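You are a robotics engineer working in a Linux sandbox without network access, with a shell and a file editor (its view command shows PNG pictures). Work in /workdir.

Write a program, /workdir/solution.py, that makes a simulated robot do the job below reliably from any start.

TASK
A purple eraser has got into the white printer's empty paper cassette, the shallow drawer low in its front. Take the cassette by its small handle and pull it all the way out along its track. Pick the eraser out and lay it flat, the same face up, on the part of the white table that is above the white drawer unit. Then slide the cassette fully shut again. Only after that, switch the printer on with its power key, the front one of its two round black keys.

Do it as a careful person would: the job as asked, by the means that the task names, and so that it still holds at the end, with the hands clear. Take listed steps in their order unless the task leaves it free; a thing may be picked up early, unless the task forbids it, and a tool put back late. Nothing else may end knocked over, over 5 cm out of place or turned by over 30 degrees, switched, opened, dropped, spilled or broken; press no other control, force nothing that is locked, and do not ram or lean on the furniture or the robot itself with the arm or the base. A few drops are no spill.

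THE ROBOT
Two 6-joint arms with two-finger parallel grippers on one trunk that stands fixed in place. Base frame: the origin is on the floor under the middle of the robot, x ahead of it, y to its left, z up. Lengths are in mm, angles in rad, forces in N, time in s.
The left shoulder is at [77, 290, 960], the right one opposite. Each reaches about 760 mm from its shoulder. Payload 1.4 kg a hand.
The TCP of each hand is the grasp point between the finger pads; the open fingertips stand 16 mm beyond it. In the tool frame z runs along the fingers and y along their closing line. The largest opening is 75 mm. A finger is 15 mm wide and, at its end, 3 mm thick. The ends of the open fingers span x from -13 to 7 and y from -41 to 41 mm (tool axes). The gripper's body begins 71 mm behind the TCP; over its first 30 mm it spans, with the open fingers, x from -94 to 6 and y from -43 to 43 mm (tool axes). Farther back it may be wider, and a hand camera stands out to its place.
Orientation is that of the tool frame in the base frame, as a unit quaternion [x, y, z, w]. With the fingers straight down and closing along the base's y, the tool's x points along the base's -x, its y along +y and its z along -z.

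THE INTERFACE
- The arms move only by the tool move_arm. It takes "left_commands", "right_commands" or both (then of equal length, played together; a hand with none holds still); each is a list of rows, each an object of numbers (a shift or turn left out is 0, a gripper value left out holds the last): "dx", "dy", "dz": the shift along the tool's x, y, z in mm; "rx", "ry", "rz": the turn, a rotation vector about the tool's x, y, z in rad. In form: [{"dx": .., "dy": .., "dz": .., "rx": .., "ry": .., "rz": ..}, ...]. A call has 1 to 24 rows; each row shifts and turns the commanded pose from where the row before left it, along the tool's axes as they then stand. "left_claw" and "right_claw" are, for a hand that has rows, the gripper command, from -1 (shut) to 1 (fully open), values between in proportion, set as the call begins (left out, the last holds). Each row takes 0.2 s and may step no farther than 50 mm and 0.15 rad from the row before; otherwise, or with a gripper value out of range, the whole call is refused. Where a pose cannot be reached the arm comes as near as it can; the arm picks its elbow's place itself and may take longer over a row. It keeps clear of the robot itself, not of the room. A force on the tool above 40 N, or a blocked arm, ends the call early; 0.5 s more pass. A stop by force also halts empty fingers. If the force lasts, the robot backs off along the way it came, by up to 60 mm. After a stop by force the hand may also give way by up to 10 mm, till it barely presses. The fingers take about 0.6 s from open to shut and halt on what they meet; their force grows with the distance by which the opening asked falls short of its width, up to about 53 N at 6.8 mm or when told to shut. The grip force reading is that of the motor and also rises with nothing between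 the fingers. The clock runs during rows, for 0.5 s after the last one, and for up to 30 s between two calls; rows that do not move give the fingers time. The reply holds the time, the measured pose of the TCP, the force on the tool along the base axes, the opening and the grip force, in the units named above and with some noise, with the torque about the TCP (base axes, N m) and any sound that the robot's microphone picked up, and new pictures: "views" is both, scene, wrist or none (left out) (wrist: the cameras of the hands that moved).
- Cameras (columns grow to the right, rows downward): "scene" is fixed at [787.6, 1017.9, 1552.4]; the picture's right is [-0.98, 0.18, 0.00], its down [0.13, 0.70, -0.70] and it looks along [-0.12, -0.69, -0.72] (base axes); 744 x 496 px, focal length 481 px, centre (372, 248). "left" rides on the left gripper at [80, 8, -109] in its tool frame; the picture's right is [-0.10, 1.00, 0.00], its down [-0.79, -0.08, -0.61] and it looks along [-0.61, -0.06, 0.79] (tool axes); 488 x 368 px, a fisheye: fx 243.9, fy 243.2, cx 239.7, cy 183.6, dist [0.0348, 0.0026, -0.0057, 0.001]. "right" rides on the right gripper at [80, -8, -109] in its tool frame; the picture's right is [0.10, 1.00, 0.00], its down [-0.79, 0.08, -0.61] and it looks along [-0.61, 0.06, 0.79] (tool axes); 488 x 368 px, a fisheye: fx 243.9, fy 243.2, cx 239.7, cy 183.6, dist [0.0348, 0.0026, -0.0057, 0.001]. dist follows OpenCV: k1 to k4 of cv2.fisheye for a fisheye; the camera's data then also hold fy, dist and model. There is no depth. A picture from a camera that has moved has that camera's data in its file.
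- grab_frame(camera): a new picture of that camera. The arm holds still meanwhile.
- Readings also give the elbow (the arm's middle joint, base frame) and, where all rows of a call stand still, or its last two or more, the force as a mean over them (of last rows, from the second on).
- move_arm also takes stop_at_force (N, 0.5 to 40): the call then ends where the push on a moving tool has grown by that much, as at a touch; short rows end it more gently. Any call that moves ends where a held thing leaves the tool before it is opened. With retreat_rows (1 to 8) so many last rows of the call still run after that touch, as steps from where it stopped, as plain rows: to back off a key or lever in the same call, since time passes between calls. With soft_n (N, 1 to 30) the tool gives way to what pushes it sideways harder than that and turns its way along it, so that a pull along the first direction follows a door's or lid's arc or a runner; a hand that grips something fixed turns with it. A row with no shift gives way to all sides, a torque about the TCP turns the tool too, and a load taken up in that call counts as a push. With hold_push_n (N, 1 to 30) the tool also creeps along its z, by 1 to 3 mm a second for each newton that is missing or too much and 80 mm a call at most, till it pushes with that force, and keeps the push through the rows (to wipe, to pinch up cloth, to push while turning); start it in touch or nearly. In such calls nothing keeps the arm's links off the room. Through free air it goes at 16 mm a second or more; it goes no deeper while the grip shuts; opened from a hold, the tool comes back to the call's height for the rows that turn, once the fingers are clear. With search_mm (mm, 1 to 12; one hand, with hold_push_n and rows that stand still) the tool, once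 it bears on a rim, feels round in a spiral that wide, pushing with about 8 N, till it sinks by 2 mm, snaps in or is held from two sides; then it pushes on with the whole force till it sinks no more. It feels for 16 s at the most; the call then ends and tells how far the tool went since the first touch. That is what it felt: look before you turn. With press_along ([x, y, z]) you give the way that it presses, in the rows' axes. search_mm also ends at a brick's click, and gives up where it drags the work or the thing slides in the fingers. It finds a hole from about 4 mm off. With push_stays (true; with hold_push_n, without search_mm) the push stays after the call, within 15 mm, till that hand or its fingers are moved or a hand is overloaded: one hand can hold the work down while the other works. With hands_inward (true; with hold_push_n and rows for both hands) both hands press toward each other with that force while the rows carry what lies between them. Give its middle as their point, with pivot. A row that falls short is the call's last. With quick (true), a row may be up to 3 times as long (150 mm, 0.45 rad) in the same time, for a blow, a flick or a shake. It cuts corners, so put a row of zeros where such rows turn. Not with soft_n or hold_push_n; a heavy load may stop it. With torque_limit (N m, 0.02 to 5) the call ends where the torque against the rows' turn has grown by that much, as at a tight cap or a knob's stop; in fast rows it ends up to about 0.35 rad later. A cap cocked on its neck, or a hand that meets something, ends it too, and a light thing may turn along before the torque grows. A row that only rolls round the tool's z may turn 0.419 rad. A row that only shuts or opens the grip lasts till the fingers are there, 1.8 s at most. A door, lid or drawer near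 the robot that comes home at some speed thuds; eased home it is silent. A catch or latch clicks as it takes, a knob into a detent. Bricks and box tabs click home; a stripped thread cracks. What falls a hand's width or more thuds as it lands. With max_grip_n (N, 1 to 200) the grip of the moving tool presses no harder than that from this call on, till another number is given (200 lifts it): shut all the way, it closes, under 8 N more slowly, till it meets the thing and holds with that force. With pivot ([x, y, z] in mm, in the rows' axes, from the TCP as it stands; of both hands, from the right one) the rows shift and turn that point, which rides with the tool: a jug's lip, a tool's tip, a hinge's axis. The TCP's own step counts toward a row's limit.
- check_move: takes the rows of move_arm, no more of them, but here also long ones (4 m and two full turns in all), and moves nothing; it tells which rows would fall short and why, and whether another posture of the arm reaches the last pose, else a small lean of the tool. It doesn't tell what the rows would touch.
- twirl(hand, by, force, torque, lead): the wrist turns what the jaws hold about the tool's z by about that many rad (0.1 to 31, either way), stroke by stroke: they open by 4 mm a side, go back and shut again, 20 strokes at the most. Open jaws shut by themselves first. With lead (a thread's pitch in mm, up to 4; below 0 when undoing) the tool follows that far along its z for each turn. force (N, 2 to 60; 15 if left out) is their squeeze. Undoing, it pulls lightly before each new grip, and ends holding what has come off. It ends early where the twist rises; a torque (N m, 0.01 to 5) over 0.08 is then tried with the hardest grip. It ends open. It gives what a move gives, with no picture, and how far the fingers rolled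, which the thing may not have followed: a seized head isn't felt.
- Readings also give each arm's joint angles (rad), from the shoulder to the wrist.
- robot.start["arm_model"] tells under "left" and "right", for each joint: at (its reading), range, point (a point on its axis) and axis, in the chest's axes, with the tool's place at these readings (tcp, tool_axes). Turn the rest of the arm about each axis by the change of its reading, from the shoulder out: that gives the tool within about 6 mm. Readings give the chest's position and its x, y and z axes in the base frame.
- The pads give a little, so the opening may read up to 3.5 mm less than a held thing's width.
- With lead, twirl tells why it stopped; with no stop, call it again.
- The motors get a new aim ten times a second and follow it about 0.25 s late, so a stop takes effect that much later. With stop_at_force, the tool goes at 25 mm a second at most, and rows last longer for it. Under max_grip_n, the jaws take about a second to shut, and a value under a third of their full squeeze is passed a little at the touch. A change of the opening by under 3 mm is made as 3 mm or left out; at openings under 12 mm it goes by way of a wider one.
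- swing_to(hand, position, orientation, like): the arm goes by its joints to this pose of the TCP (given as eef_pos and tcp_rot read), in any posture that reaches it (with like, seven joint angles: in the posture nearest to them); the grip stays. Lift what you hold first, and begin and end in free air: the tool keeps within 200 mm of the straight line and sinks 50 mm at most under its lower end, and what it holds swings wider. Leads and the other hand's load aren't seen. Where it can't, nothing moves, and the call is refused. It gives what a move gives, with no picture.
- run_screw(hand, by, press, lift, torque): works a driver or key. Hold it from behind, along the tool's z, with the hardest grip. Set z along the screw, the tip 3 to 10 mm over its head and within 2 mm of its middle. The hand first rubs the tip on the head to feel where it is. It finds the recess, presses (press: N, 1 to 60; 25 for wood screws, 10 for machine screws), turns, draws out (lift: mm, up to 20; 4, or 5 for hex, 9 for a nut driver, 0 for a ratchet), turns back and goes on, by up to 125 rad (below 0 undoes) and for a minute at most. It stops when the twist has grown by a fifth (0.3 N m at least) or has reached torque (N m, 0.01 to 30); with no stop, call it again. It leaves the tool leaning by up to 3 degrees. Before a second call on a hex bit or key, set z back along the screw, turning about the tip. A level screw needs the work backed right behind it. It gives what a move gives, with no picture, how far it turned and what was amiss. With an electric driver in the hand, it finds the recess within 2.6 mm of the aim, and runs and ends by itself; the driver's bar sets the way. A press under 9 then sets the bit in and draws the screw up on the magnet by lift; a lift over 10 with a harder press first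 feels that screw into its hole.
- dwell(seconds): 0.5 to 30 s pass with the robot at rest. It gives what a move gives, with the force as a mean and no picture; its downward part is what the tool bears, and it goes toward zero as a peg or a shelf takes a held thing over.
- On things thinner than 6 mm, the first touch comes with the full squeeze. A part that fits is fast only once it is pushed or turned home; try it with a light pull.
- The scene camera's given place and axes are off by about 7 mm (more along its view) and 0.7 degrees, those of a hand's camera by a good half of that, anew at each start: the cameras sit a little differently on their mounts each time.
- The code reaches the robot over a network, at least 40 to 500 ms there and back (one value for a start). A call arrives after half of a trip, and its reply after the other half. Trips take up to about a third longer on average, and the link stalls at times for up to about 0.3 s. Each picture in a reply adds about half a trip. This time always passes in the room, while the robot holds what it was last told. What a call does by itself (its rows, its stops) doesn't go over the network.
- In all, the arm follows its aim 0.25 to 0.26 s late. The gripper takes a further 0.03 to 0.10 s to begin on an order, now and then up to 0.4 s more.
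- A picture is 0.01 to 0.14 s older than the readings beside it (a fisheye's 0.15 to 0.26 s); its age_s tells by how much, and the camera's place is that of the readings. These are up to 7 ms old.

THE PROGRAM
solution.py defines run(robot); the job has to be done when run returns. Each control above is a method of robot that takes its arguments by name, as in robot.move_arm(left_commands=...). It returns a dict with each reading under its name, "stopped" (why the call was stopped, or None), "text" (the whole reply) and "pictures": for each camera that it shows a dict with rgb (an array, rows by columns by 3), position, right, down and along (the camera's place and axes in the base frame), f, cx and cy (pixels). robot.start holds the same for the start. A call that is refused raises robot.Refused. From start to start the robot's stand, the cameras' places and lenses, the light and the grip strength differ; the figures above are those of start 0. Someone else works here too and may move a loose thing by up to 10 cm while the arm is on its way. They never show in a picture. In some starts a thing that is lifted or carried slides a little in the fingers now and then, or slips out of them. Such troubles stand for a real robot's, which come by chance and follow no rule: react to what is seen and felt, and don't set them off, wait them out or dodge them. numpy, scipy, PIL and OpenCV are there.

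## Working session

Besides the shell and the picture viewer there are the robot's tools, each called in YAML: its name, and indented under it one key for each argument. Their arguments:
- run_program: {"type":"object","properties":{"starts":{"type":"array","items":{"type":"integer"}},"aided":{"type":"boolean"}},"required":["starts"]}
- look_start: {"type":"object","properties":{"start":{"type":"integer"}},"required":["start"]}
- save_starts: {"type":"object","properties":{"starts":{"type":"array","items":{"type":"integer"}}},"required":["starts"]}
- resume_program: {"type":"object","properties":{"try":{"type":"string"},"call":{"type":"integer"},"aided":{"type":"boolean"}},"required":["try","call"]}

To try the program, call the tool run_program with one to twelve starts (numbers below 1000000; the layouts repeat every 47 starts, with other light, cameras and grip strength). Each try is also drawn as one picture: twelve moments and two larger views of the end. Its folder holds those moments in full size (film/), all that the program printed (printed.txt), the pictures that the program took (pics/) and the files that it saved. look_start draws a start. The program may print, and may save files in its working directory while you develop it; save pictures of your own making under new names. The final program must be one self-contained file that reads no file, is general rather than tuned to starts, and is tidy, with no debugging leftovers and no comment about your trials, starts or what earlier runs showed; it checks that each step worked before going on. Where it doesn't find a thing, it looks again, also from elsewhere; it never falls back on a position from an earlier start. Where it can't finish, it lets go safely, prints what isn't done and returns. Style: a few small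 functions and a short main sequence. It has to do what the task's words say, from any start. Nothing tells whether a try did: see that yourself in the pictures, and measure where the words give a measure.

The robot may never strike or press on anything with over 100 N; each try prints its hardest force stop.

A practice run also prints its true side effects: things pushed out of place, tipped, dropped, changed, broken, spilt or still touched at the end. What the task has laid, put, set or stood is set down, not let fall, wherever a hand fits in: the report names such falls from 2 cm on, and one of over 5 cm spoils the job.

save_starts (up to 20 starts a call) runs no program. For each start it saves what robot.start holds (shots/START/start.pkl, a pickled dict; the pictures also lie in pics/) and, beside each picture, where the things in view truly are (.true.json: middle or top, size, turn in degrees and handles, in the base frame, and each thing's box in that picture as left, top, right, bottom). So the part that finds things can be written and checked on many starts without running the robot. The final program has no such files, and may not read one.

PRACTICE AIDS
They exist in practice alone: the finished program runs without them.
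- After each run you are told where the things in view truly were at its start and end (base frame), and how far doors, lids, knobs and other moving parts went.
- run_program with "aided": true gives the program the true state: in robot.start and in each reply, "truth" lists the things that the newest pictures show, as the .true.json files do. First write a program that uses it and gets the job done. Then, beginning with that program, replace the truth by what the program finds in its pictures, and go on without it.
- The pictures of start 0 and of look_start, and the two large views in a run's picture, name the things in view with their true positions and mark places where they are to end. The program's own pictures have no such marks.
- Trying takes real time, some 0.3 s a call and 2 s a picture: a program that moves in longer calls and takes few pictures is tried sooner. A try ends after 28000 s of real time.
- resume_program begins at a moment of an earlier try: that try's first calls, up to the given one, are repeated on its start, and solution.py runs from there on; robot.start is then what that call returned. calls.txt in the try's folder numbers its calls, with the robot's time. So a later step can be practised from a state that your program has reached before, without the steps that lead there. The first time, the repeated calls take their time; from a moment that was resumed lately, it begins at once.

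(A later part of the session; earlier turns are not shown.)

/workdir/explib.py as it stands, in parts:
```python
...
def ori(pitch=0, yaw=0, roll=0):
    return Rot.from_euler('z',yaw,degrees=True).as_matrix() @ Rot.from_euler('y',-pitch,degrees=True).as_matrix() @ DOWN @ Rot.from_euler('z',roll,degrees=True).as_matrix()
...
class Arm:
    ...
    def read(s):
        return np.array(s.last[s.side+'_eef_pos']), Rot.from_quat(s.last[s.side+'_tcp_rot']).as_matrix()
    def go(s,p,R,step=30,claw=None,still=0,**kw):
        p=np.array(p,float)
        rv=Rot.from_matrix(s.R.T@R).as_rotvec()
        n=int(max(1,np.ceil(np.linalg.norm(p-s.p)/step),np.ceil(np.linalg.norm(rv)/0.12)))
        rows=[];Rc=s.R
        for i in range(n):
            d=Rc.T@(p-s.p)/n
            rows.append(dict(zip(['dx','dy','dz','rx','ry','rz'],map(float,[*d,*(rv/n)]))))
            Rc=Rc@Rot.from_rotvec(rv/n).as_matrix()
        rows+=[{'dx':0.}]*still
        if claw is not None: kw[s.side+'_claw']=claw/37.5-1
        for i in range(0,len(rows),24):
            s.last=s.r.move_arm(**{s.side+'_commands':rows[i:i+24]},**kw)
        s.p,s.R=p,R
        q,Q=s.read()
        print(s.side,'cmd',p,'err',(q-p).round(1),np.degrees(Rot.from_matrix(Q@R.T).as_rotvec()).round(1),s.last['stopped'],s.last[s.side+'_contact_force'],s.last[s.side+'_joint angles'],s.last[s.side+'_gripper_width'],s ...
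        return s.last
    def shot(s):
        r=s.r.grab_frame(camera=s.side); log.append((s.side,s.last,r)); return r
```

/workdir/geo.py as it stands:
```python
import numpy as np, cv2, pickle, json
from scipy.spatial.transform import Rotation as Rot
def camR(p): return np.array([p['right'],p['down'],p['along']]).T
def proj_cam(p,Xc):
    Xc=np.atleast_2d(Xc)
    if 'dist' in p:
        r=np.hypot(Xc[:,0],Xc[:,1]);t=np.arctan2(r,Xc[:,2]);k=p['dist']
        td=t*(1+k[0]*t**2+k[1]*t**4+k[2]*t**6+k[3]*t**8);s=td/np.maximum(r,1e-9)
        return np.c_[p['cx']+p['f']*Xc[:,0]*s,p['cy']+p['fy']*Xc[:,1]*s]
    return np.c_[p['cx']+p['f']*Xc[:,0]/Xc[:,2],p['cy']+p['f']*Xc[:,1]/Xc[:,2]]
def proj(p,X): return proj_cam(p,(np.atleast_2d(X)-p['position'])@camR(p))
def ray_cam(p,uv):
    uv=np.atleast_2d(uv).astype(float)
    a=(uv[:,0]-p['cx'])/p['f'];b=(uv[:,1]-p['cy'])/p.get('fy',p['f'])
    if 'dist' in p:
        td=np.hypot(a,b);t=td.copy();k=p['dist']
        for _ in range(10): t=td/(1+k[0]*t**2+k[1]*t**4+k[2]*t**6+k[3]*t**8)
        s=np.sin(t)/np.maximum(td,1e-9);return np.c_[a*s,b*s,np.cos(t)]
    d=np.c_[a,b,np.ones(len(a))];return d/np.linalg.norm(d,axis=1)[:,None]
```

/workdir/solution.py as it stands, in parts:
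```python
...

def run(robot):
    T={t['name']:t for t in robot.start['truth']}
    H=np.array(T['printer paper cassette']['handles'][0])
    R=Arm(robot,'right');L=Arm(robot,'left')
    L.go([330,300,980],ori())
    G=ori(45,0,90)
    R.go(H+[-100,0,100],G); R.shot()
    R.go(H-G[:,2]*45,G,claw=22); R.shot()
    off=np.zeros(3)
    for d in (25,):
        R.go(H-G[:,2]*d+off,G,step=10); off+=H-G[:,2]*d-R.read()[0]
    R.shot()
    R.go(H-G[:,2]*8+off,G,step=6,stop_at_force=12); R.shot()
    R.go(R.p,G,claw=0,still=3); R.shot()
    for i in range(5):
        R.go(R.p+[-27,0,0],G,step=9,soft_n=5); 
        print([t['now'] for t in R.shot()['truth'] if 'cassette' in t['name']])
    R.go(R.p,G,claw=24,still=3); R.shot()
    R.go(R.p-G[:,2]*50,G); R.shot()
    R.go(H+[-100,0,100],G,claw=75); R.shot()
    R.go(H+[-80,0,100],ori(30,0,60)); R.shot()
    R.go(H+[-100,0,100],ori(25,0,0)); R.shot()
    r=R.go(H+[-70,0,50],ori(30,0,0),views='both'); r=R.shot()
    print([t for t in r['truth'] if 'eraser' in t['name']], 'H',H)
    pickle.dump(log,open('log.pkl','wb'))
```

View /workdir/pics/a.png

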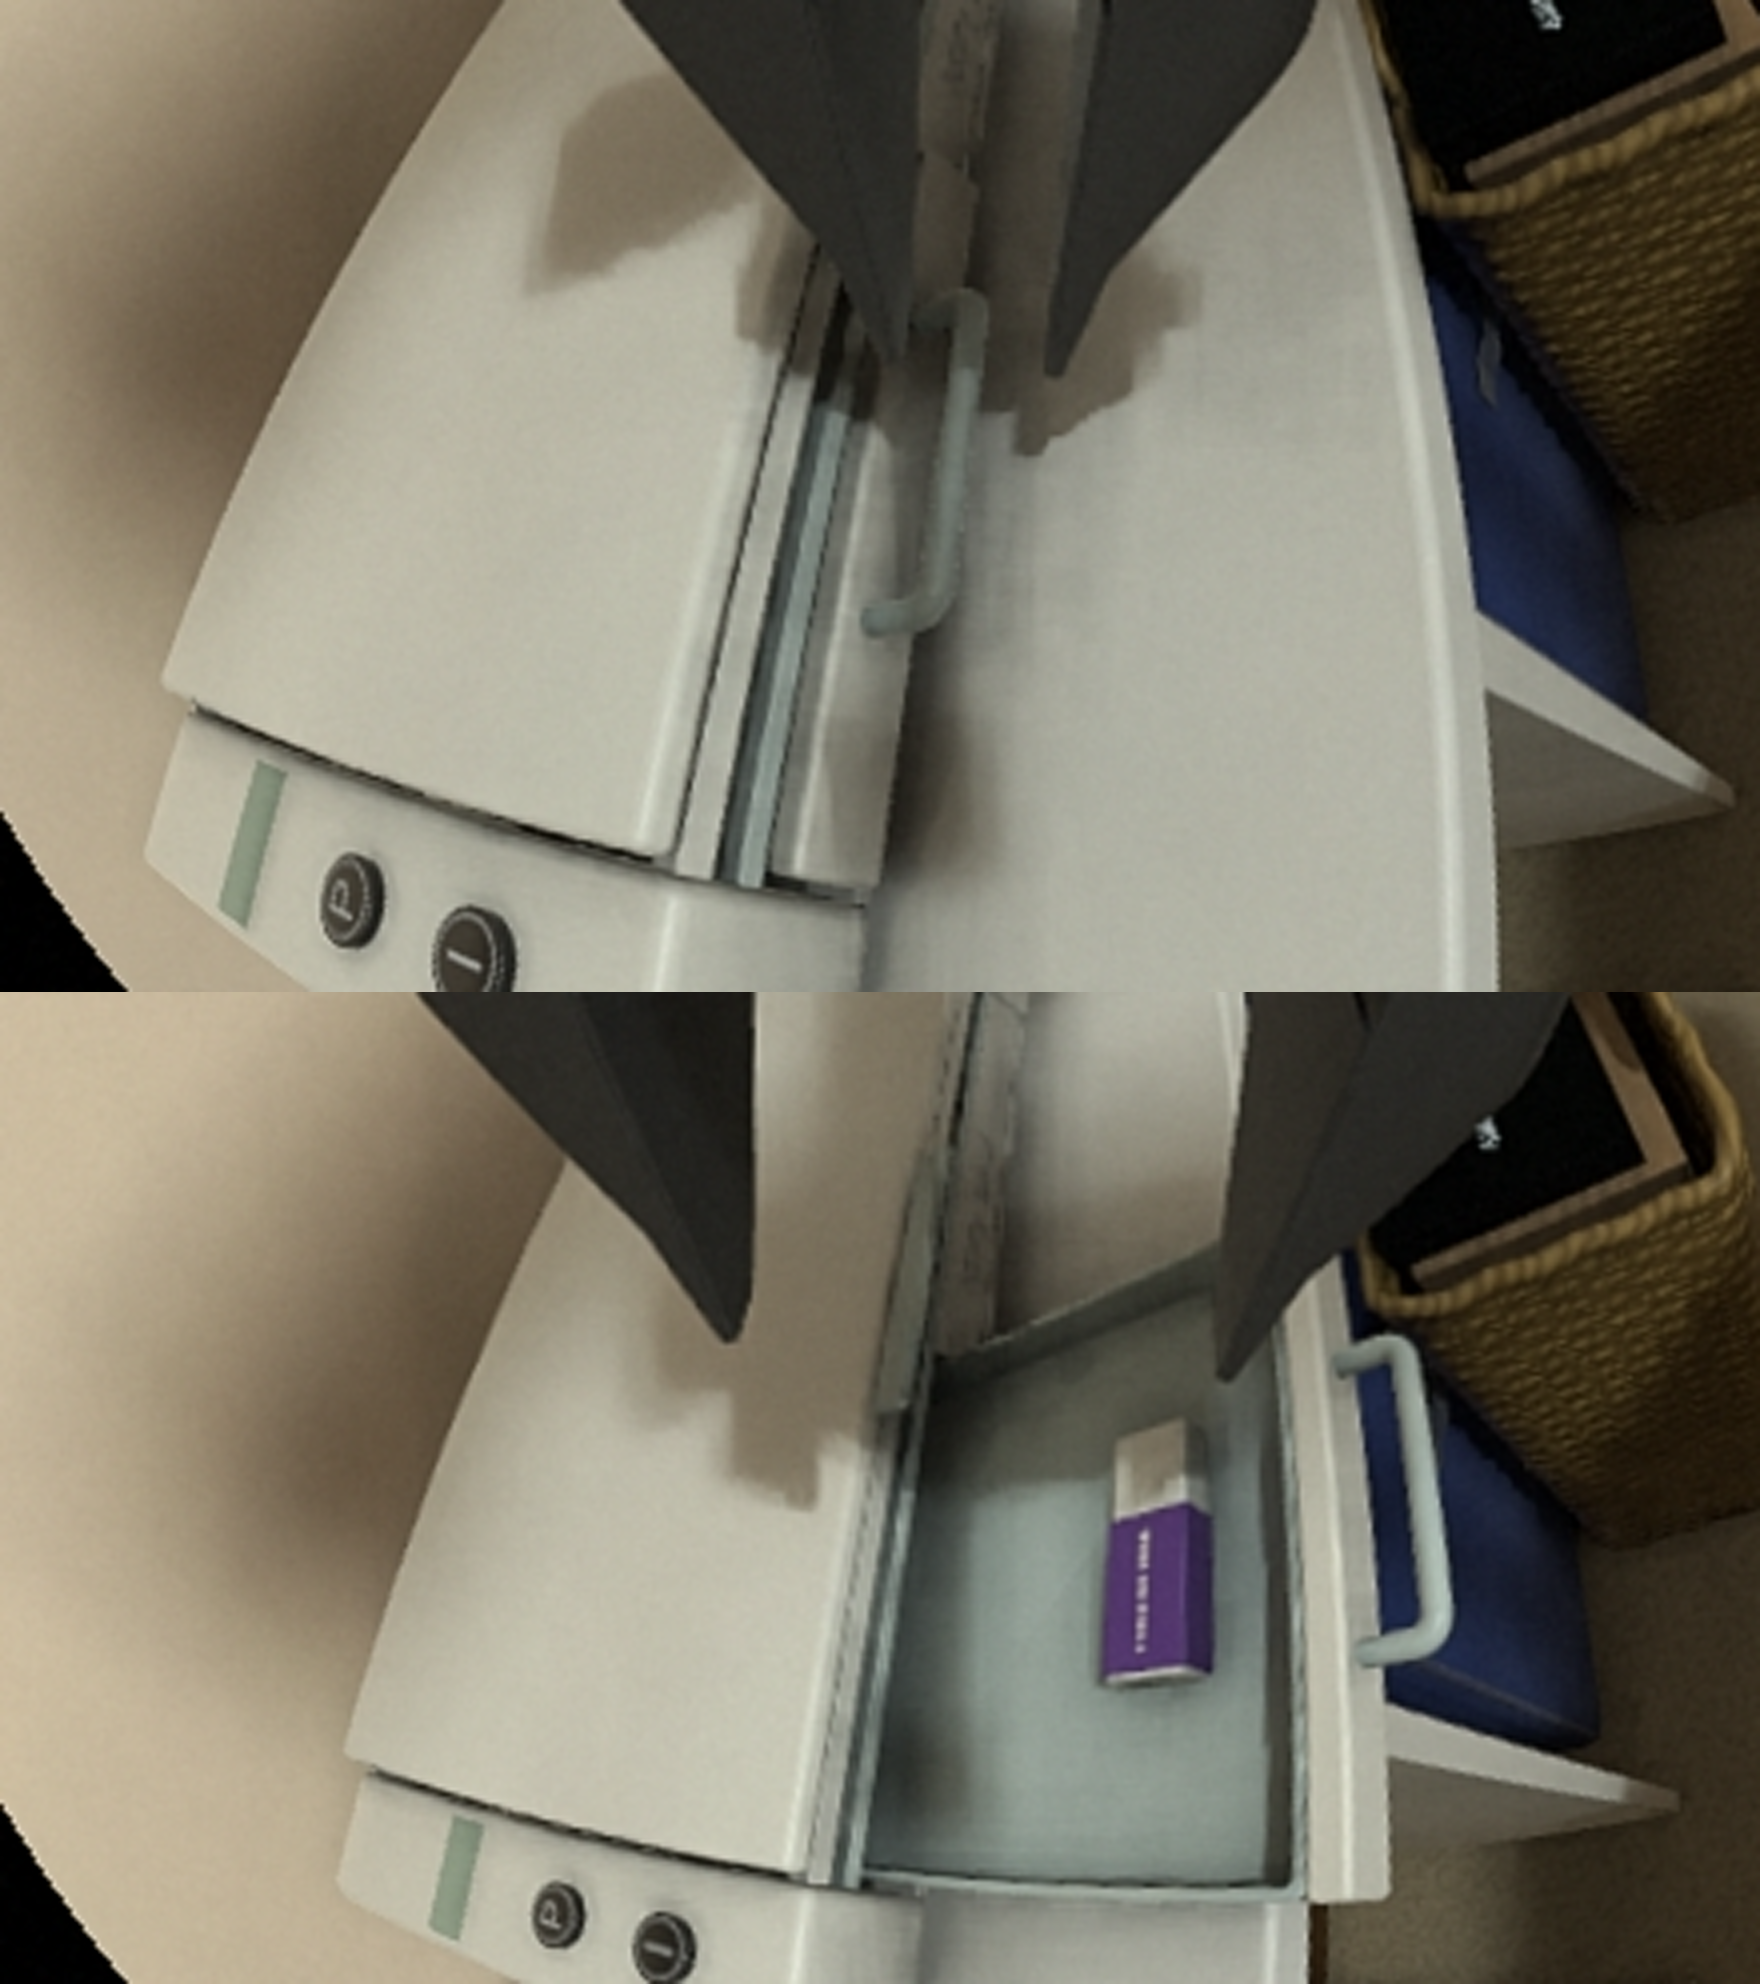

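```bash
cd /workdir; python3 - <<'E'
s=open('explib.py').read()
s=s.replace("        print(s.side,'cmd'","        s.note(s.side,'cmd'").replace("    def shot(s):","    def note(s,*a): print(*a,file=open('moves.txt','a'))\n    def shot(s,tag=''):").replace("log.append((s.side,s.last,r))","log.append((s.side,s.last,r,tag))")
s=s.replace("        q,Q=s.read()\n","        q,Q=s.read(); moves.append((s.side,p,R,s.last))\n        if s.last['stopped']: s.p,s.R=q,Q\n").replace("log=[]","log=[];moves=[]")
open('explib.py','w').write(s)
s+='''
def run(robot):
    T={t['name']:t for t in robot.start['truth']}
    H=np.array(T['printer paper cassette']['handles'][0])
    R=Arm(robot,'right');L=Arm(robot,'left')
    L.go([330,300,980],ori(),step=45)
    G=ori(45,0,90)
    R.go([440,-100,950],ori(25,0,0),step=45,still=1); R.shot('survey0')
    R.go([450,-110,930],ori(40,0,85),step=45,still=1); R.shot('survey1')
    R.go(H-G[:,2]*80,G,claw=24,still=1); R.shot('near80')
    off=np.zeros(3)
    R.go(H-G[:,2]*35+off,G,step=10); off+=H-G[:,2]*35-R.read()[0]; R.shot('near35')
    R.go(H-G[:,2]*8+off,G,step=6,stop_at_force=12); R.shot('near8')
    R.go(R.p,G,claw=0,still=3); R.shot('held')
    R.go(R.p+[-138,0,0],G,step=9); R.shot('pulled')
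    R.go(R.p+[8,0,0],G,step=9)
    R.go(R.p,G,claw=24,still=3)
    R.go(R.p-G[:,2]*50,G); R.shot('back')
    R.go(H+[-90,0,100],G,claw=75,still=1); R.shot('over')
    E=H+[-60,0,0]
    R.go(E+[-10,0,70],ori(35,0,0),still=1); R.shot('r_er70')
    R.go(E+[0,0,35],ori(35,0,0),still=1); R.shot('r_er35')
    R.go(E+[-30,0,100],ori(35,0,0),step=45)
    K=H+[58,108,43]
    if H[1]<-110:
        R.go(K+[-70,-30,70],ori(55,25,0),step=45,claw=0,still=1); R.shot('r_key70')
        R.go(K+[-20,-8,35],ori(60,25,0),still=1); R.shot('r_key30')
    R.go([350,-300,950],ori(20),step=45)
    L.go(E+[-60,90,130],ori(45,-45),step=45,still=1); L.shot('l_er130')
    L.go(E+[-15,30,70],ori(57,-55),still=1); L.shot('l_er70')
    L.go(E+[-8,15,35],ori(57,-55),still=1); L.shot('l_er35')
    L.go(E+[-30,60,120],ori(55,-45))
    L.go(H+[-50,430,150],ori(35,0),step=45,still=1); L.shot('l_goal150')
    L.go(H+[0,440,60],ori(55,0),still=1); L.shot('l_goal60')
    L.go(H+[-50,400,150],ori(45,0),step=45)
    L.go(K+[-70,30,70],ori(55,-25,0),step=45,claw=0,still=1); L.shot('l_key70')
    if H[1]>-110 or H[0]<640:
        L.go(K+[-20,8,35],ori(60,-25,0),still=1); L.shot('l_key30')
    pickle.dump((robot.start,H,log,moves),open('log.pkl','wb'))
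'''
open('solution.py','w').write(s)
E
```

```text
(no output)
```

run_program:
  starts: [0,1,2,3,4,5,6,7]
  aided: true

```text
start 0: the program ran to its end; ended at 58 s after 43 calls; force stops 0; side effects: none; picture: runs/007_start0/film.png
truly, at the start (base frame, mm): printer paper cassette middle [750.0, -83.0, 770.0], slid to 0.0 (shut 0.0, open 125.0); white table top [750.0, 430.0, 757.0], turned -90.0 degrees; printer power key middle [724.0, 25.0, 817.0], slid to -0.0 (shut 0.0, open 2.0); hole punch lever middle [710.0, 212.0, 815.0], turned to -0.0 degrees (shut 0.0, open 16.0)
truly, at the end (base frame, mm): printer paper cassette middle [625.0, -83.0, 770.0], slid to 124.8 (shut 0.0, open 125.0); eraser middle [607.0, -83.0, 775.0], turned -90.0 degrees; white table top [750.0, 430.0, 757.0], turned -90.0 degrees; printer power key middle [724.0, 25.0, 817.0], slid to -0.0 (shut 0.0, open 2.0); printer print key middle [764.0, 25.0, 831.0], slid to -0.0 (shut 0.0, open 2.0); hole punch lever middle [710.0, 212.0, 815.0], turned to -0.0 degrees (shut 0.0, open 16.0); hole punch middle [720.0, 210.0, 776.0], turned -100.0 degrees; printer lid middle [784.0, -220.0, 842.0], turned to -0.0 degrees (shut 0.0, open 85.0); transfer printer cord middle [919.0, 166.0, 790.0]; transfer printer middle [795.0, -194.0, 813.0], turned -90.0 degrees; roll end cap middle [582.0, -502.0, 908.0], turned -90.0 degrees; transfer printer plug middle [958.0, 210.0, 920.0], turned -90.0 degrees; roll end cap middle [584.0, -554.0, 909.0], turned -90.0 degrees; stapler middle [800.0, 400.0, 773.0], turned -82.0 degrees; stapler arm middle [800.0, 398.0, 798.0], turned to -0.0 degrees (shut 0.0, open 9.0); roll end cap middle [581.0, -636.0, 917.0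], turned -90.0 degrees
truly, parts that move: printer paper cassette slides from 0 (shut) to 125 (open) mm: 0 at the start, 0 to 125 on the way, 124.8 at the end; printer power key slides from 0 (shut) to 2 (open) mm: -0 at the start, -0 to -0 on the way, -0 at the end; hole punch lever turns from 0 (shut) to 16 (open) degrees: -0 at the start, -0 to -0 on the way, -0 at the end; printer print key slides from 0 (shut) to 2 (open) mm: -0 at the start, -0 to -0 on the way, -0 at the end; printer lid turns from 0 (shut) to 85 (open) degrees: -0 at the start, -0 to -0 on the way, -0 at the end; swatch book cover turns from 0 (shut) to 180 (open) degrees: -0 at the start, -0 to -0 on the way, -0 at the end; stapler arm turns from 0 (shut) to 9 (open) degrees: -0 at the start, -0 to -0 on the way, -0 at the end; top white drawer unit drawer slides from 0 (shut) to 265 (open) mm: 0 at the start, 0 to 0 on the way, 0 at the end

start 1: the program ran to its end; ended at 46 s after 43 calls; force stops 0; side effects: none; picture: runs/007_start1/film.png
truly, at the start (base frame, mm): printer paper cassette middle [700.0, -83.0, 770.0], slid to 0.0 (shut 0.0, open 125.0); white table top [700.0, 430.0, 757.0], turned -90.0 degrees; printer power key middle [674.0, 25.0, 817.0], slid to -0.0 (shut 0.0, open 2.0); hole punch lever middle [660.0, 212.0, 815.0], turned to -0.0 degrees (shut 0.0, open 16.0); roll end cap middle [532.0, -502.0, 908.0], turned -90.0 degrees; hole punch middle [670.0, 210.0, 776.0], turned -100.0 degrees; printer print key middle [714.0, 25.0, 831.0], slid to -0.0 (shut 0.0, open 2.0)
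truly, at the end (base frame, mm): printer paper cassette middle [576.0, -83.0, 770.0], slid to 124.0 (shut 0.0, open 125.0); eraser middle [558.0, -83.0, 775.0], turned -90.0 degrees; white table top [700.0, 430.0, 757.0], turned -90.0 degrees; printer power key middle [674.0, 25.0, 817.0], slid to -0.0 (shut 0.0, open 2.0); printer print key middle [714.0, 25.0, 831.0], slid to -0.0 (shut 0.0, open 2.0); hole punch lever middle [660.0, 212.0, 815.0], turned to -0.0 degrees (shut 0.0, open 16.0); hole punch middle [670.0, 210.0, 776.0], turned -100.0 degrees; transfer printer cord middle [869.0, 166.0, 790.0]; printer lid middle [734.0, -220.0, 842.0], turned to -0.0 degrees (shut 0.0, open 85.0); roll end cap middle [532.0, -502.0, 908.0], turned -90.0 degrees; transfer printer middle [745.0, -194.0, 813.0], turned -90.0 degrees; transfer printer plug middle [908.0, 210.0, 920.0], turned -90.0 degrees; roll end cap middle [534.0, -554.0, 909.0], turned -90.0 degrees; stapler middle [750.0, 400.0, 773.0], turned -82.0 degrees; stapler arm middle [750.0, 398.0, 798.0], turned to -0.0 degrees (shut 0.0, open 9.0); roll end cap middle [531.0, -636.0, 917.0], turned -90.0 degrees
truly, parts that move: printer paper cassette slides from 0 (shut) to 125 (open) mm: 0 at the start, 0 to 125 on the way, 124 at the end; printer power key slides from 0 (shut) to 2 (open) mm: -0 at the start, -0 to -0 on the way, -0 at the end; hole punch lever turns from 0 (shut) to 16 (open) degrees: -0 at the start, -0 to -0 on the way, -0 at the end; printer print key slides from 0 (shut) to 2 (open) mm: -0 at the start, -0 to -0 on the way, -0 at the end; printer lid turns from 0 (shut) to 85 (open) degrees: -0 at the start, -0 to -0 on the way, -0 at the end; swatch book cover turns from 0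 (shut) to 180 (open) degrees: -0 at the start, -0 to -0 on the way, -0 at the end; stapler arm turns from 0 (shut) to 9 (open) degrees: -0 at the start, -0 to -0 on the way, -0 at the end; top white drawer unit drawer slides from 0 (shut) to 265 (open) mm: 0 at the start, 0 to 0 on the way, 0 at the end

start 2: the program ran to its end; ended at 58 s after 47 calls; force stops 0; side effects: none; picture: runs/007_start2/film.png
truly, at the start (base frame, mm): printer paper cassette middle [650.0, -133.0, 770.0], slid to 0.0 (shut 0.0, open 125.0); white table top [650.0, 380.0, 757.0], turned -90.0 degrees; printer power key middle [624.0, -25.0, 817.0], slid to -0.0 (shut 0.0, open 2.0); hole punch lever middle [610.0, 162.0, 815.0], turned to -0.0 degrees (shut 0.0, open 16.0); printer lid middle [684.0, -270.0, 842.0], turned to -0.0 degrees (shut 0.0, open 85.0); hole punch middle [620.0, 160.0, 776.0], turned -100.0 degrees; roll end cap middle [482.0, -552.0, 908.0], turned -90.0 degrees; printer print key middle [664.0, -25.0, 831.0], slid to -0.0 (shut 0.0, open 2.0); transfer printer middle [695.0, -244.0, 813.0], turned -90.0 degrees; roll end cap middle [484.0, -604.0, 909.0], turned -90.0 degrees
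truly, at the end (base frame, mm): printer paper cassette middle [650.0, -133.0, 770.0], slid to -0.0 (shut 0.0, open 125.0); eraser middle [632.0, -133.0, 775.0], turned -90.0 degrees; white table top [650.0, 380.0, 757.0], turned -90.0 degrees; printer power key middle [624.0, -25.0, 817.0], slid to -0.0 (shut 0.0, open 2.0); printer print key middle [664.0, -25.0, 831.0], slid to -0.0 (shut 0.0, open 2.0); hole punch lever middle [610.0, 162.0, 815.0], turned to -0.0 degrees (shut 0.0, open 16.0); hole punch middle [620.0, 160.0, 776.0], turned -100.0 degrees; transfer printer cord middle [819.0, 116.0, 790.0]; printer lid middle [684.0, -270.0, 842.0], turned to -0.0 degrees (shut 0.0, open 85.0); roll end cap middle [482.0, -552.0, 908.0], turned -90.0 degrees; transfer printer middle [695.0, -244.0, 813.0], turned -90.0 degrees; transfer printer plug middle [858.0, 160.0, 920.0], turned -90.0 degrees; roll end cap middle [484.0, -604.0, 909.0], turned -90.0 degrees; stapler middle [700.0, 350.0, 773.0], turned -82.0 degrees; stapler arm middle [700.0, 348.0, 798.0], turned to -0.0 degrees (shut 0.0, open 9.0); glitter gold vinyl roll middle [646.0, -552.0, 908.0], turned -90.0 degrees
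truly, parts that move: printer paper cassette slides from 0 (shut) to 125 (open) mm: 0 at the start, 0 to 0 on the way, -0 at the end; printer power key slides from 0 (shut) to 2 (open) mm: -0 at the start, -0 to -0 on the way, -0 at the end; hole punch lever turns from 0 (shut) to 16 (open) degrees: -0 at the start, -0 to -0 on the way, -0 at the end; printer lid turns from 0 (shut) to 85 (open) degrees: -0 at the start, -0 to -0 on the way, -0 at the end; printer print key slides from 0 (shut) to 2 (open) mm: -0 at the start, -0 to -0 on the way, -0 at the end; stapler arm turns from 0 (shut) to 9 (open) degrees: -0 at the start, -0 to -0 on the way, -0 at the end; swatch book cover turns from 0 (shut) to 180 (open) degrees: -0 at the start, -0 to -0 on the way, -0 at the end; top white drawer unit drawer slides from 0 (shut) to 265 (open) mm: 0 at the start, 0 to 0 on the way, 0 at the end

start 3: the program ran to its end; ended at 53 s after 45 calls; force stops 0; side effects: none; picture: runs/007_start3/film.png
truly, at the start (base frame, mm): printer paper cassette middle [750.0, -133.0, 770.0], slid to 0.0 (shut 0.0, open 125.0); white table top [750.0, 380.0, 757.0], turned -90.0 degrees; printer power key middle [724.0, -25.0, 817.0], slid to -0.0 (shut 0.0, open 2.0); hole punch lever middle [710.0, 162.0, 815.0], turned to -0.0 degrees (shut 0.0, open 16.0)
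truly, at the end (base frame, mm): printer paper cassette middle [625.0, -133.0, 770.0], slid to 125.0 (shut 0.0, open 125.0); eraser middle [607.0, -133.0, 775.0], turned -90.0 degrees; white table top [750.0, 380.0, 757.0], turned -90.0 degrees; printer power key middle [724.0, -25.0, 817.0], slid to -0.0 (shut 0.0, open 2.0); printer print key middle [764.0, -25.0, 831.0], slid to -0.0 (shut 0.0, open 2.0); hole punch lever middle [710.0, 162.0, 815.0], turned to -0.0 degrees (shut 0.0, open 16.0); hole punch middle [720.0, 160.0, 776.0], turned -100.0 degrees; printer lid middle [783.0, -270.0, 842.0], turned to -0.0 degrees (shut 0.0, open 85.0); transfer printer cord middle [919.0, 116.0, 790.0]; transfer printer middle [795.0, -244.0, 813.0], turned -90.0 degrees; transfer printer plug middle [958.0, 160.0, 920.0], turned -90.0 degrees; roll end cap middle [582.0, -552.0, 908.0], turned -90.0 degrees; roll end cap middle [584.0, -604.0, 909.0], turned -90.0 degrees; stapler middle [800.0, 350.0, 773.0], turned -82.0 degrees; stapler arm middle [800.0, 348.0, 798.0], turned to -0.0 degrees (shut 0.0, open 9.0); sticky notes middle [905.0, 340.0, 762.0], turned -85.0 degrees
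truly, parts that move: printer paper cassette slides from 0 (shut) to 125 (open) mm: 0 at the start, 0 to 125 on the way, 125 at the end; printer power key slides from 0 (shut) to 2 (open) mm: -0 at the start, -0 to -0 on the way, -0 at the end; hole punch lever turns from 0 (shut) to 16 (open) degrees: -0 at the start, -0 to -0 on the way, -0 at the end; printer print key slides from 0 (shut) to 2 (open) mm: -0 at the start, -0 to -0 on the way, -0 at the end; printer lid turns from 0 (shut) to 85 (open) degrees: -0 at the start, -0 to -0 on the way, -0 at the end; swatch book cover turns from 0 (shut) to 180 (open) degrees: -0 at the start, -0 to -0 on the way, -0 at the end; stapler arm turns from 0 (shut) to 9 (open) degrees: -0 at the start, -0 to -0 on the way, -0 at the end; top white drawer unit drawer slides from 0 (shut) to 265 (open) mm: 0 at the start, 0 to 0 on the way, 0 at the end

start 4: the program ran to its end; ended at 53 s after 47 calls; force stops 0; side effects: none; picture: runs/007_start4/film.png
truly, at the start (base frame, mm): printer paper cassette middle [700.0, -133.0, 770.0], slid to 0.0 (shut 0.0, open 125.0); white table top [700.0, 380.0, 757.0], turned -90.0 degrees; printer power key middle [674.0, -25.0, 817.0], slid to -0.0 (shut 0.0, open 2.0); hole punch lever middle [660.0, 162.0, 815.0], turned to -0.0 degrees (shut 0.0, open 16.0); hole punch middle [670.0, 160.0, 776.0], turned -100.0 degrees; printer print key middle [714.0, -25.0, 831.0], slid to -0.0 (shut 0.0, open 2.0)
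truly, at the end (base frame, mm): printer paper cassette middle [700.0, -133.0, 770.0], slid to 0.0 (shut 0.0, open 125.0); white table top [700.0, 380.0, 757.0], turned -90.0 degrees; printer power key middle [674.0, -25.0, 817.0], slid to -0.0 (shut 0.0, open 2.0); printer print key middle [714.0, -25.0, 831.0], slid to -0.0 (shut 0.0, open 2.0); hole punch lever middle [660.0, 162.0, 815.0], turned to -0.0 degrees (shut 0.0, open 16.0); hole punch middle [670.0, 160.0, 776.0], turned -100.0 degrees; transfer printer cord middle [869.0, 116.0, 790.0]; printer lid middle [734.0, -270.0, 842.0], turned to -0.0 degrees (shut 0.0, open 85.0); transfer printer middle [745.0, -244.0, 813.0], turned -90.0 degrees; transfer printer plug middle [908.0, 160.0, 920.0], turned -90.0 degrees; roll end cap middle [532.0, -552.0, 908.0], turned -90.0 degrees; roll end cap middle [534.0, -604.0, 909.0], turned -90.0 degrees; stapler middle [750.0, 350.0, 773.0], turned -82.0 degrees; stapler arm middle [750.0, 348.0, 798.0], turned to -0.0 degrees (shut 0.0, open 9.0); sticky notes middle [855.0, 340.0, 762.0], turned -85.0 degrees; hamper lid middle [756.0, -388.0, 682.0], turned -90.0 degrees
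truly, parts that move: printer paper cassette slides from 0 (shut) to 125 (open) mm: 0 at the start, 0 to 0 on the way, 0 at the end; printer power key slides from 0 (shut) to 2 (open) mm: -0 at the start, -0 to -0 on the way, -0 at the end; hole punch lever turns from 0 (shut) to 16 (open) degrees: -0 at the start, -0 to -0 on the way, -0 at the end; printer print key slides from 0 (shut) to 2 (open) mm: -0 at the start, -0 to -0 on the way, -0 at the end; printer lid turns from 0 (shut) to 85 (open) degrees: -0 at the start, -0 to -0 on the way, -0 at the end; stapler arm turns from 0 (shut) to 9 (open) degrees: -0 at the start, -0 to -0 on the way, -0 at the end; top white drawer unit drawer slides from 0 (shut) to 265 (open) mm: 0 at the start, 0 to 0 on the way, 0 at the end

start 5: the program ran to its end; ended at 47 s after 43 calls; force stops 0; side effects: none; picture: runs/007_start5/film.png
truly, at the start (base frame, mm): printer paper cassette middle [750.0, -83.0, 770.0], slid to 0.0 (shut 0.0, open 125.0); white table top [750.0, 430.0, 757.0], turned -90.0 degrees; printer power key middle [724.0, 25.0, 817.0], slid to -0.0 (shut 0.0, open 2.0); hole punch lever middle [710.0, 212.0, 815.0], turned to -0.0 degrees (shut 0.0, open 16.0)
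truly, at the end (base frame, mm): printer paper cassette middle [626.0, -83.0, 770.0], slid to 124.1 (shut 0.0, open 125.0); eraser middle [607.0, -83.0, 775.0], turned -90.0 degrees; white table top [750.0, 430.0, 757.0], turned -90.0 degrees; printer power key middle [724.0, 25.0, 817.0], slid to -0.0 (shut 0.0, open 2.0); printer print key middle [764.0, 25.0, 831.0], slid to -0.0 (shut 0.0, open 2.0); hole punch lever middle [710.0, 212.0, 815.0], turned to -0.0 degrees (shut 0.0, open 16.0); hole punch middle [720.0, 210.0, 776.0], turned -100.0 degrees; transfer printer cord middle [919.0, 166.0, 790.0]; printer lid middle [783.0, -220.0, 842.0], turned to -0.0 degrees (shut 0.0, open 85.0); transfer printer middle [795.0, -194.0, 813.0], turned -90.0 degrees; transfer printer plug middle [958.0, 210.0, 920.0], turned -90.0 degrees; roll end cap middle [582.0, -502.0, 908.0], turned -90.0 degrees; roll end cap middle [584.0, -554.0, 909.0], turned -90.0 degrees; stapler middle [800.0, 400.0, 773.0], turned -82.0 degrees; stapler arm middle [800.0, 398.0, 798.0], turned to -0.0 degrees (shut 0.0, open 9.0); sticky notes middle [905.0, 390.0, 762.0], turned -85.0 degrees
truly, parts that move: printer paper cassette slides from 0 (shut) to 125 (open) mm: 0 at the start, 0 to 125 on the way, 124.1 at the end; printer power key slides from 0 (shut) to 2 (open) mm: -0 at the start, -0 to -0 on the way, -0 at the end; hole punch lever turns from 0 (shut) to 16 (open) degrees: -0 at the start, -0 to -0 on the way, -0 at the end; printer print key slides from 0 (shut) to 2 (open) mm: -0 at the start, -0 to -0 on the way, -0 at the end; printer lid turns from 0 (shut) to 85 (open) degrees: -0 at the start, -0 to -0 on the way, -0 at the end; swatch book cover turns from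 0 (shut) to 180 (open) degrees: -0 at the start, -0 to -0 on the way, -0 at the end; stapler arm turns from 0 (shut) to 9 (open) degrees: -0 at the start, -0 to -0 on the way, -0 at the end; top white drawer unit drawer slides from 0 (shut) to 265 (open) mm: 0 at the start, 0 to 0 on the way, 0 at the end

start 6: the program ran to its end; ended at 52 s after 43 calls; force stops 0; side effects: none; picture: runs/007_start6/film.png
truly, at the start (base frame, mm): printer paper cassette middle [700.0, -83.0, 770.0], slid to 0.0 (shut 0.0, open 125.0); white table top [700.0, 430.0, 757.0], turned -90.0 degrees; printer power key middle [674.0, 25.0, 817.0], slid to -0.0 (shut 0.0, open 2.0); hole punch lever middle [660.0, 212.0, 815.0], turned to -0.0 degrees (shut 0.0, open 16.0); hole punch middle [670.0, 210.0, 776.0], turned -100.0 degrees; printer print key middle [714.0, 25.0, 831.0], slid to -0.0 (shut 0.0, open 2.0)
truly, at the end (base frame, mm): printer paper cassette middle [577.0, -83.0, 770.0], slid to 122.9 (shut 0.0, open 125.0); eraser middle [558.0, -83.0, 775.0], turned -90.0 degrees; white table top [700.0, 430.0, 757.0], turned -90.0 degrees; printer power key middle [674.0, 25.0, 817.0], slid to -0.0 (shut 0.0, open 2.0); printer print key middle [714.0, 25.0, 831.0], slid to -0.0 (shut 0.0, open 2.0); hole punch lever middle [660.0, 212.0, 815.0], turned to -0.0 degrees (shut 0.0, open 16.0); hole punch middle [670.0, 210.0, 776.0], turned -100.0 degrees; transfer printer cord middle [869.0, 166.0, 790.0]; printer lid middle [734.0, -220.0, 842.0], turned to -0.0 degrees (shut 0.0, open 85.0); roll end cap middle [532.0, -502.0, 908.0], turned -90.0 degrees; transfer printer middle [745.0, -194.0, 813.0], turned -90.0 degrees; transfer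 printer plug middle [908.0, 210.0, 920.0], turned -90.0 degrees; roll end cap middle [534.0, -554.0, 909.0], turned -90.0 degrees; stapler middle [750.0, 400.0, 773.0], turned -82.0 degrees; stapler arm middle [750.0, 399.0, 798.0], turned to -0.0 degrees (shut 0.0, open 9.0); roll end cap middle [531.0, -635.0, 917.0], turned -90.0 degrees
truly, parts that move: printer paper cassette slides from 0 (shut) to 125 (open) mm: 0 at the start, 0 to 125 on the way, 122.9 at the end; printer power key slides from 0 (shut) to 2 (open) mm: -0 at the start, -0 to -0 on the way, -0 at the end; hole punch lever turns from 0 (shut) to 16 (open) degrees: -0 at the start, -0 to -0 on the way, -0 at the end; printer print key slides from 0 (shut) to 2 (open) mm: -0 at the start, -0 to -0 on the way, -0 at the end; printer lid turns from 0 (shut) to 85 (open) degrees: -0 at the start, -0 to -0 on the way, -0 at the end; swatch book cover turns from 0 (shut) to 180 (open) degrees: -0 at the start, -0 to -0 on the way, -0 at the end; stapler arm turns from 0 (shut) to 9 (open) degrees: -0 at the start, -0 to -0 on the way, -0 at the end; top white drawer unit drawer slides from 0 (shut) to 265 (open) mm: 0 at the start, 0 to 0 on the way, 0 at the end

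start 7: the program ran to its end; ended at 52 s after 47 calls; force stops 0; side effects: none; picture: runs/007_start7/film.png
truly, at the start (base frame, mm): printer paper cassette middle [650.0, -133.0, 770.0], slid to 0.0 (shut 0.0, open 125.0); white table top [650.0, 380.0, 757.0], turned -90.0 degrees; printer power key middle [624.0, -25.0, 817.0], slid to -0.0 (shut 0.0, open 2.0); hole punch lever middle [610.0, 162.0, 815.0], turned to -0.0 degrees (shut 0.0, open 16.0); printer lid middle [684.0, -270.0, 842.0], turned to -0.0 degrees (shut 0.0, open 85.0); hole punch middle [620.0, 160.0, 776.0], turned -100.0 degrees; roll end cap middle [482.0, -552.0, 908.0], turned -90.0 degrees; printer print key middle [664.0, -25.0, 831.0], slid to -0.0 (shut 0.0, open 2.0); transfer printer middle [695.0, -244.0, 813.0], turned -90.0 degrees; roll end cap middle [484.0, -604.0, 909.0], turned -90.0 degrees
truly, at the end (base frame, mm): printer paper cassette middle [650.0, -133.0, 770.0], slid to -0.0 (shut 0.0, open 125.0); white table top [650.0, 380.0, 757.0], turned -90.0 degrees; printer power key middle [624.0, -25.0, 817.0], slid to -0.0 (shut 0.0, open 2.0); printer print key middle [664.0, -25.0, 831.0], slid to -0.0 (shut 0.0, open 2.0); hole punch lever middle [610.0, 162.0, 815.0], turned to -0.0 degrees (shut 0.0, open 16.0); hole punch middle [620.0, 160.0, 776.0], turned -100.0 degrees; transfer printer cord middle [819.0, 116.0, 790.0]; printer lid middle [684.0, -270.0, 842.0], turned to -0.0 degrees (shut 0.0, open 85.0); roll end cap middle [482.0, -552.0, 908.0], turned -90.0 degrees; transfer printer middle [695.0, -244.0, 813.0], turned -90.0 degrees; transfer printer plug middle [858.0, 160.0, 920.0], turned -90.0 degrees; roll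 end cap middle [484.0, -604.0, 909.0], turned -90.0 degrees; stapler middle [700.0, 350.0, 773.0], turned -82.0 degrees; stapler arm middle [700.0, 348.0, 798.0], turned to -0.0 degrees (shut 0.0, open 9.0); glitter gold vinyl roll middle [646.0, -552.0, 908.0], turned -90.0 degrees; pale vinyl roll middle [663.0, -551.0, 965.0], turned -90.0 degrees
truly, parts that move: printer paper cassette slides from 0 (shut) to 125 (open) mm: 0 at the start, 0 to 0 on the way, -0 at the end; printer power key slides from 0 (shut) to 2 (open) mm: -0 at the start, -0 to -0 on the way, -0 at the end; hole punch lever turns from 0 (shut) to 16 (open) degrees: -0 at the start, -0 to -0 on the way, -0 at the end; printer lid turns from 0 (shut) to 85 (open) degrees: -0 at the start, -0 to -0 on the way, -0 at the end; printer print key slides from 0 (shut) to 2 (open) mm: -0 at the start, -0 to -0 on the way, -0 at the end; stapler arm turns from 0 (shut) to 9 (open) degrees: -0 at the start, -0 to -0 on the way, -0 at the end; swatch book cover turns from 0 (shut) to 180 (open) degrees: -0 at the start, -0 to -0 on the way, -0 at the end; top white drawer unit drawer slides from 0 (shut) to 265 (open) mm: 0 at the start, 0 to 0 on the way, 0 at the end
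```

```bash
cd /workdir; cat > data.py <<'E'
from geo import *
import glob
def load(run):
    st,H,log,moves=pickle.load(open(run+'/log.pkl','rb'))
    out=[]
    for side,last,r,tag in log:
        out.append(dict(side=side,tag=tag,pic=r['pictures'][side],H=H,p=np.array(last[side+'_eef_pos'])-[H[0],H[1],0],R=Rot.from_quat(last[side+'_tcp_rot']).as_matrix(),w=last[side+'_gripper_width'],q=np.array(last[side+'_joint angles']),run=run,truth=r['truth'],
            slide=next((t['now'] for t in r['truth'] if 'cassette' in t['name']),None)))
    return out
def grid(ims,cols,out):
    ims=list(ims)
    while len(ims)%cols: ims.append(np.zeros_like(ims[0]))
    cv2.imwrite(out,np.vstack([np.hstack(ims[i:i+cols]) for i in range(0,len(ims),cols)]))
def up(d,k=1,label=True):
    im=cv2.resize(d['pic']['rgb'][::-1,::-1,::-1],None,fx=k,fy=k,interpolation=cv2.INTER_CUBIC)
    if label: cv2.putText(im,d['run'].split('/')[-1]+' '+d['tag'],(5,15),0,0.5,(0,255,255),1)
    return im
E
python3 - <<'E'
from data import *
D=load('runs/007_start3')
print([d['tag'] for d in D])
grid([up(d) for d in D if d['tag'] not in('near8','held','back')],4,'pics/a.png')
E
```

```text
['survey0', 'survey1', 'near80', 'near35', 'near8', 'held', 'pulled', 'back', 'over', 'r_er70', 'r_er35', 'r_key70', 'r_key30', 'l_er130', 'l_er70', 'l_er35', 'l_goal150', 'l_goal60', 'l_key70']
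```

View /workdir/pics/a.png

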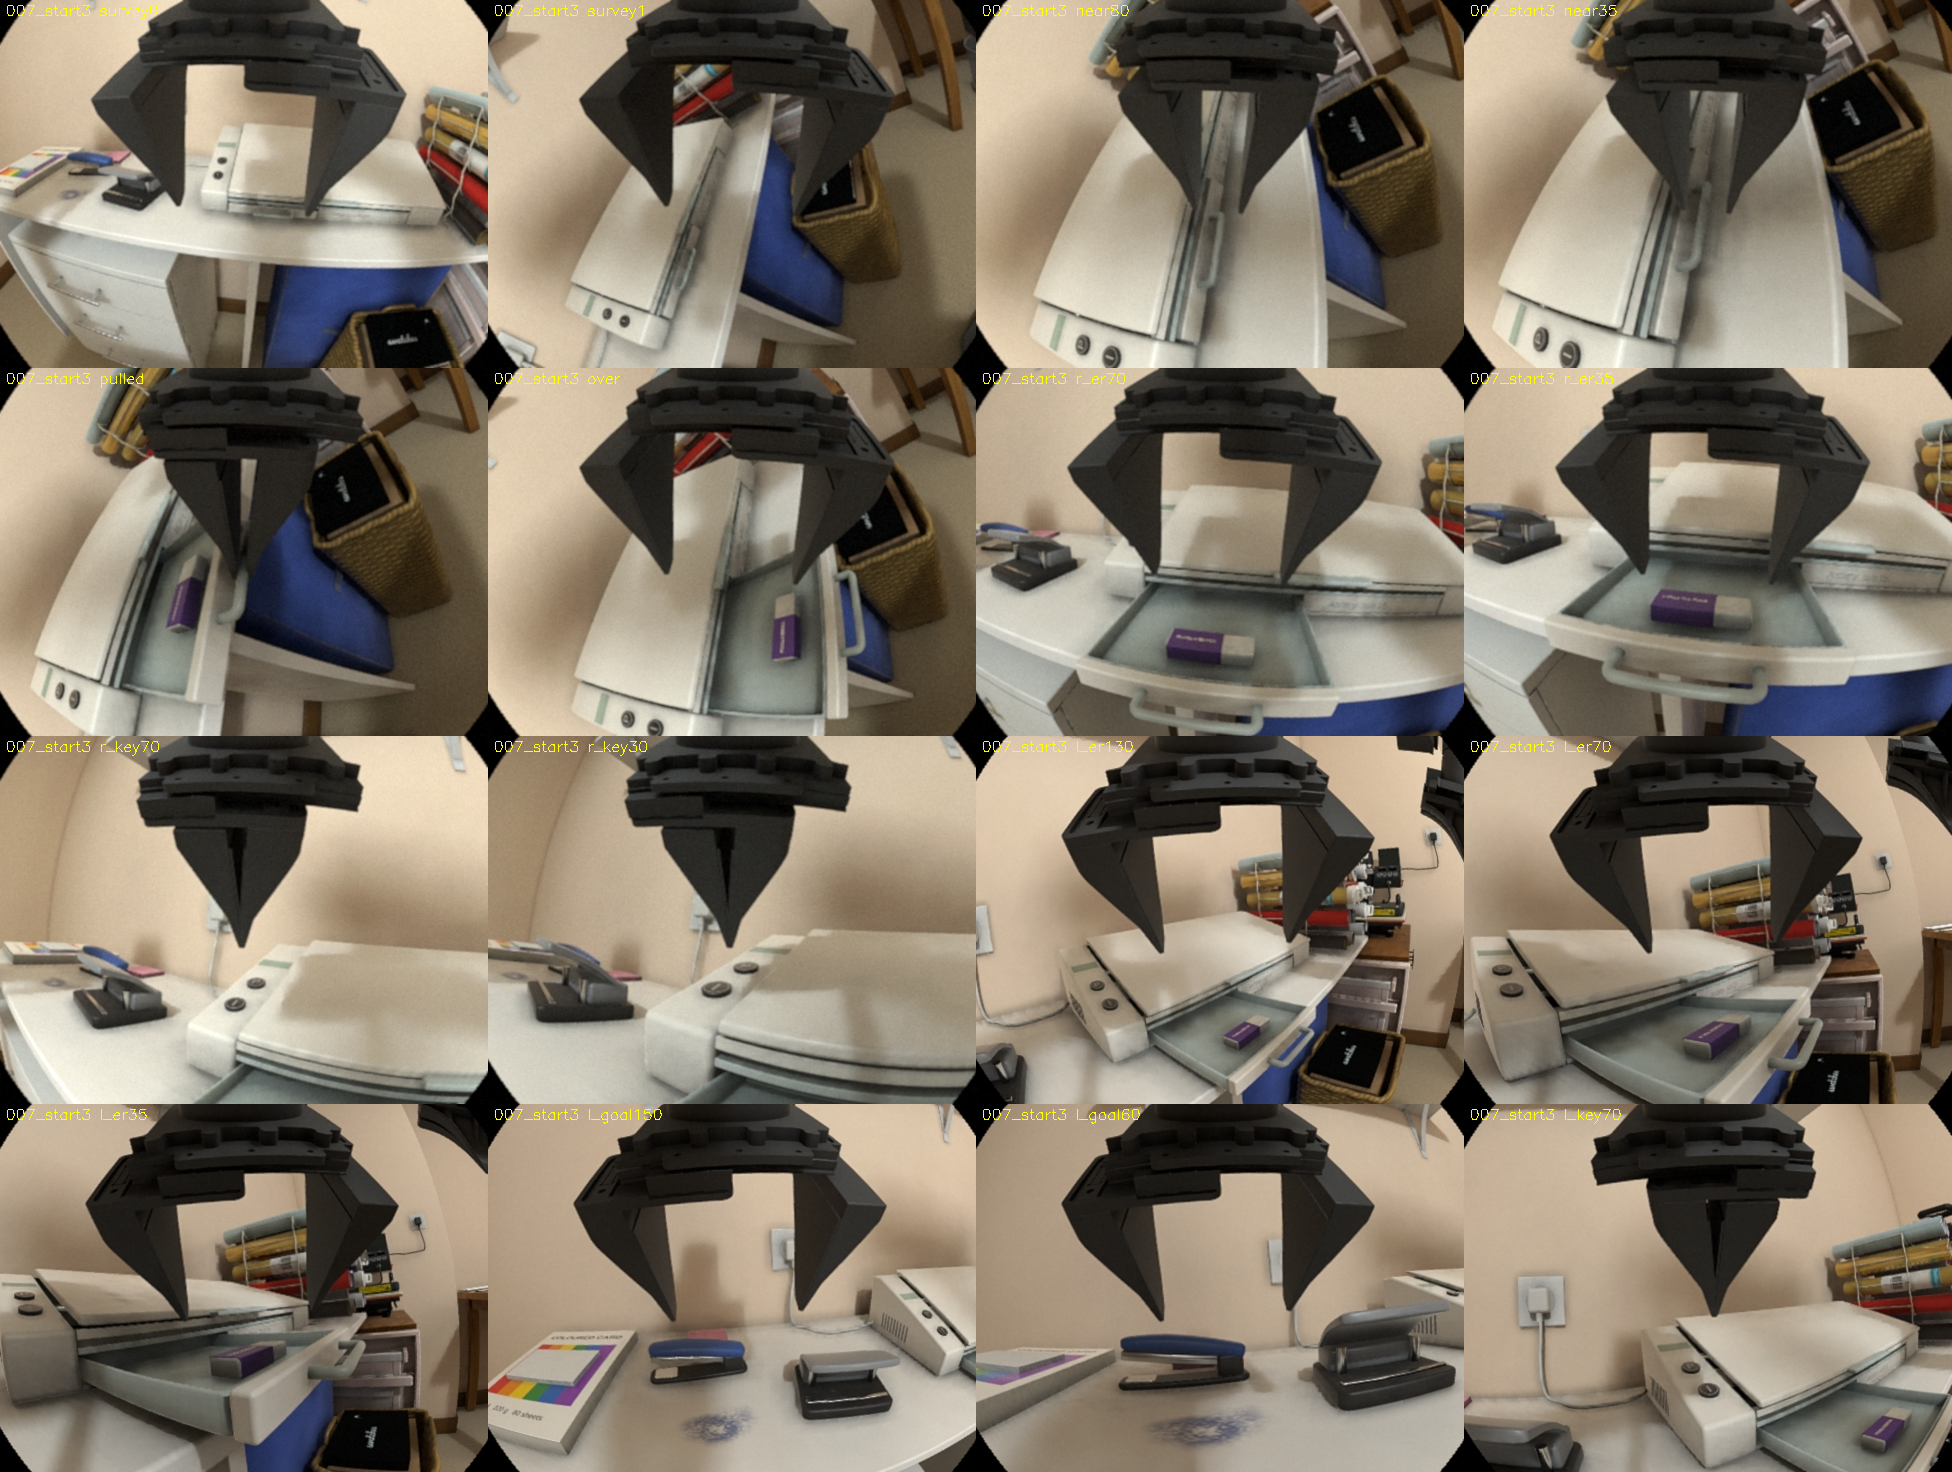

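```bash
cd /workdir; python3 - <<'E'
from data import *
D={d['tag']:d for d in load('runs/007_start3')}
grid([up(D[t],4,False)[480:] for t in ('l_er130','l_er70')],1,'pics/a.png')
D={d['tag']:d for d in load('runs/007_start0')}
grid([up(D[t],4,False)[480:] for t in ('survey0','r_er70')],1,'pics/b.png')
E
```

```text
(no output)
```

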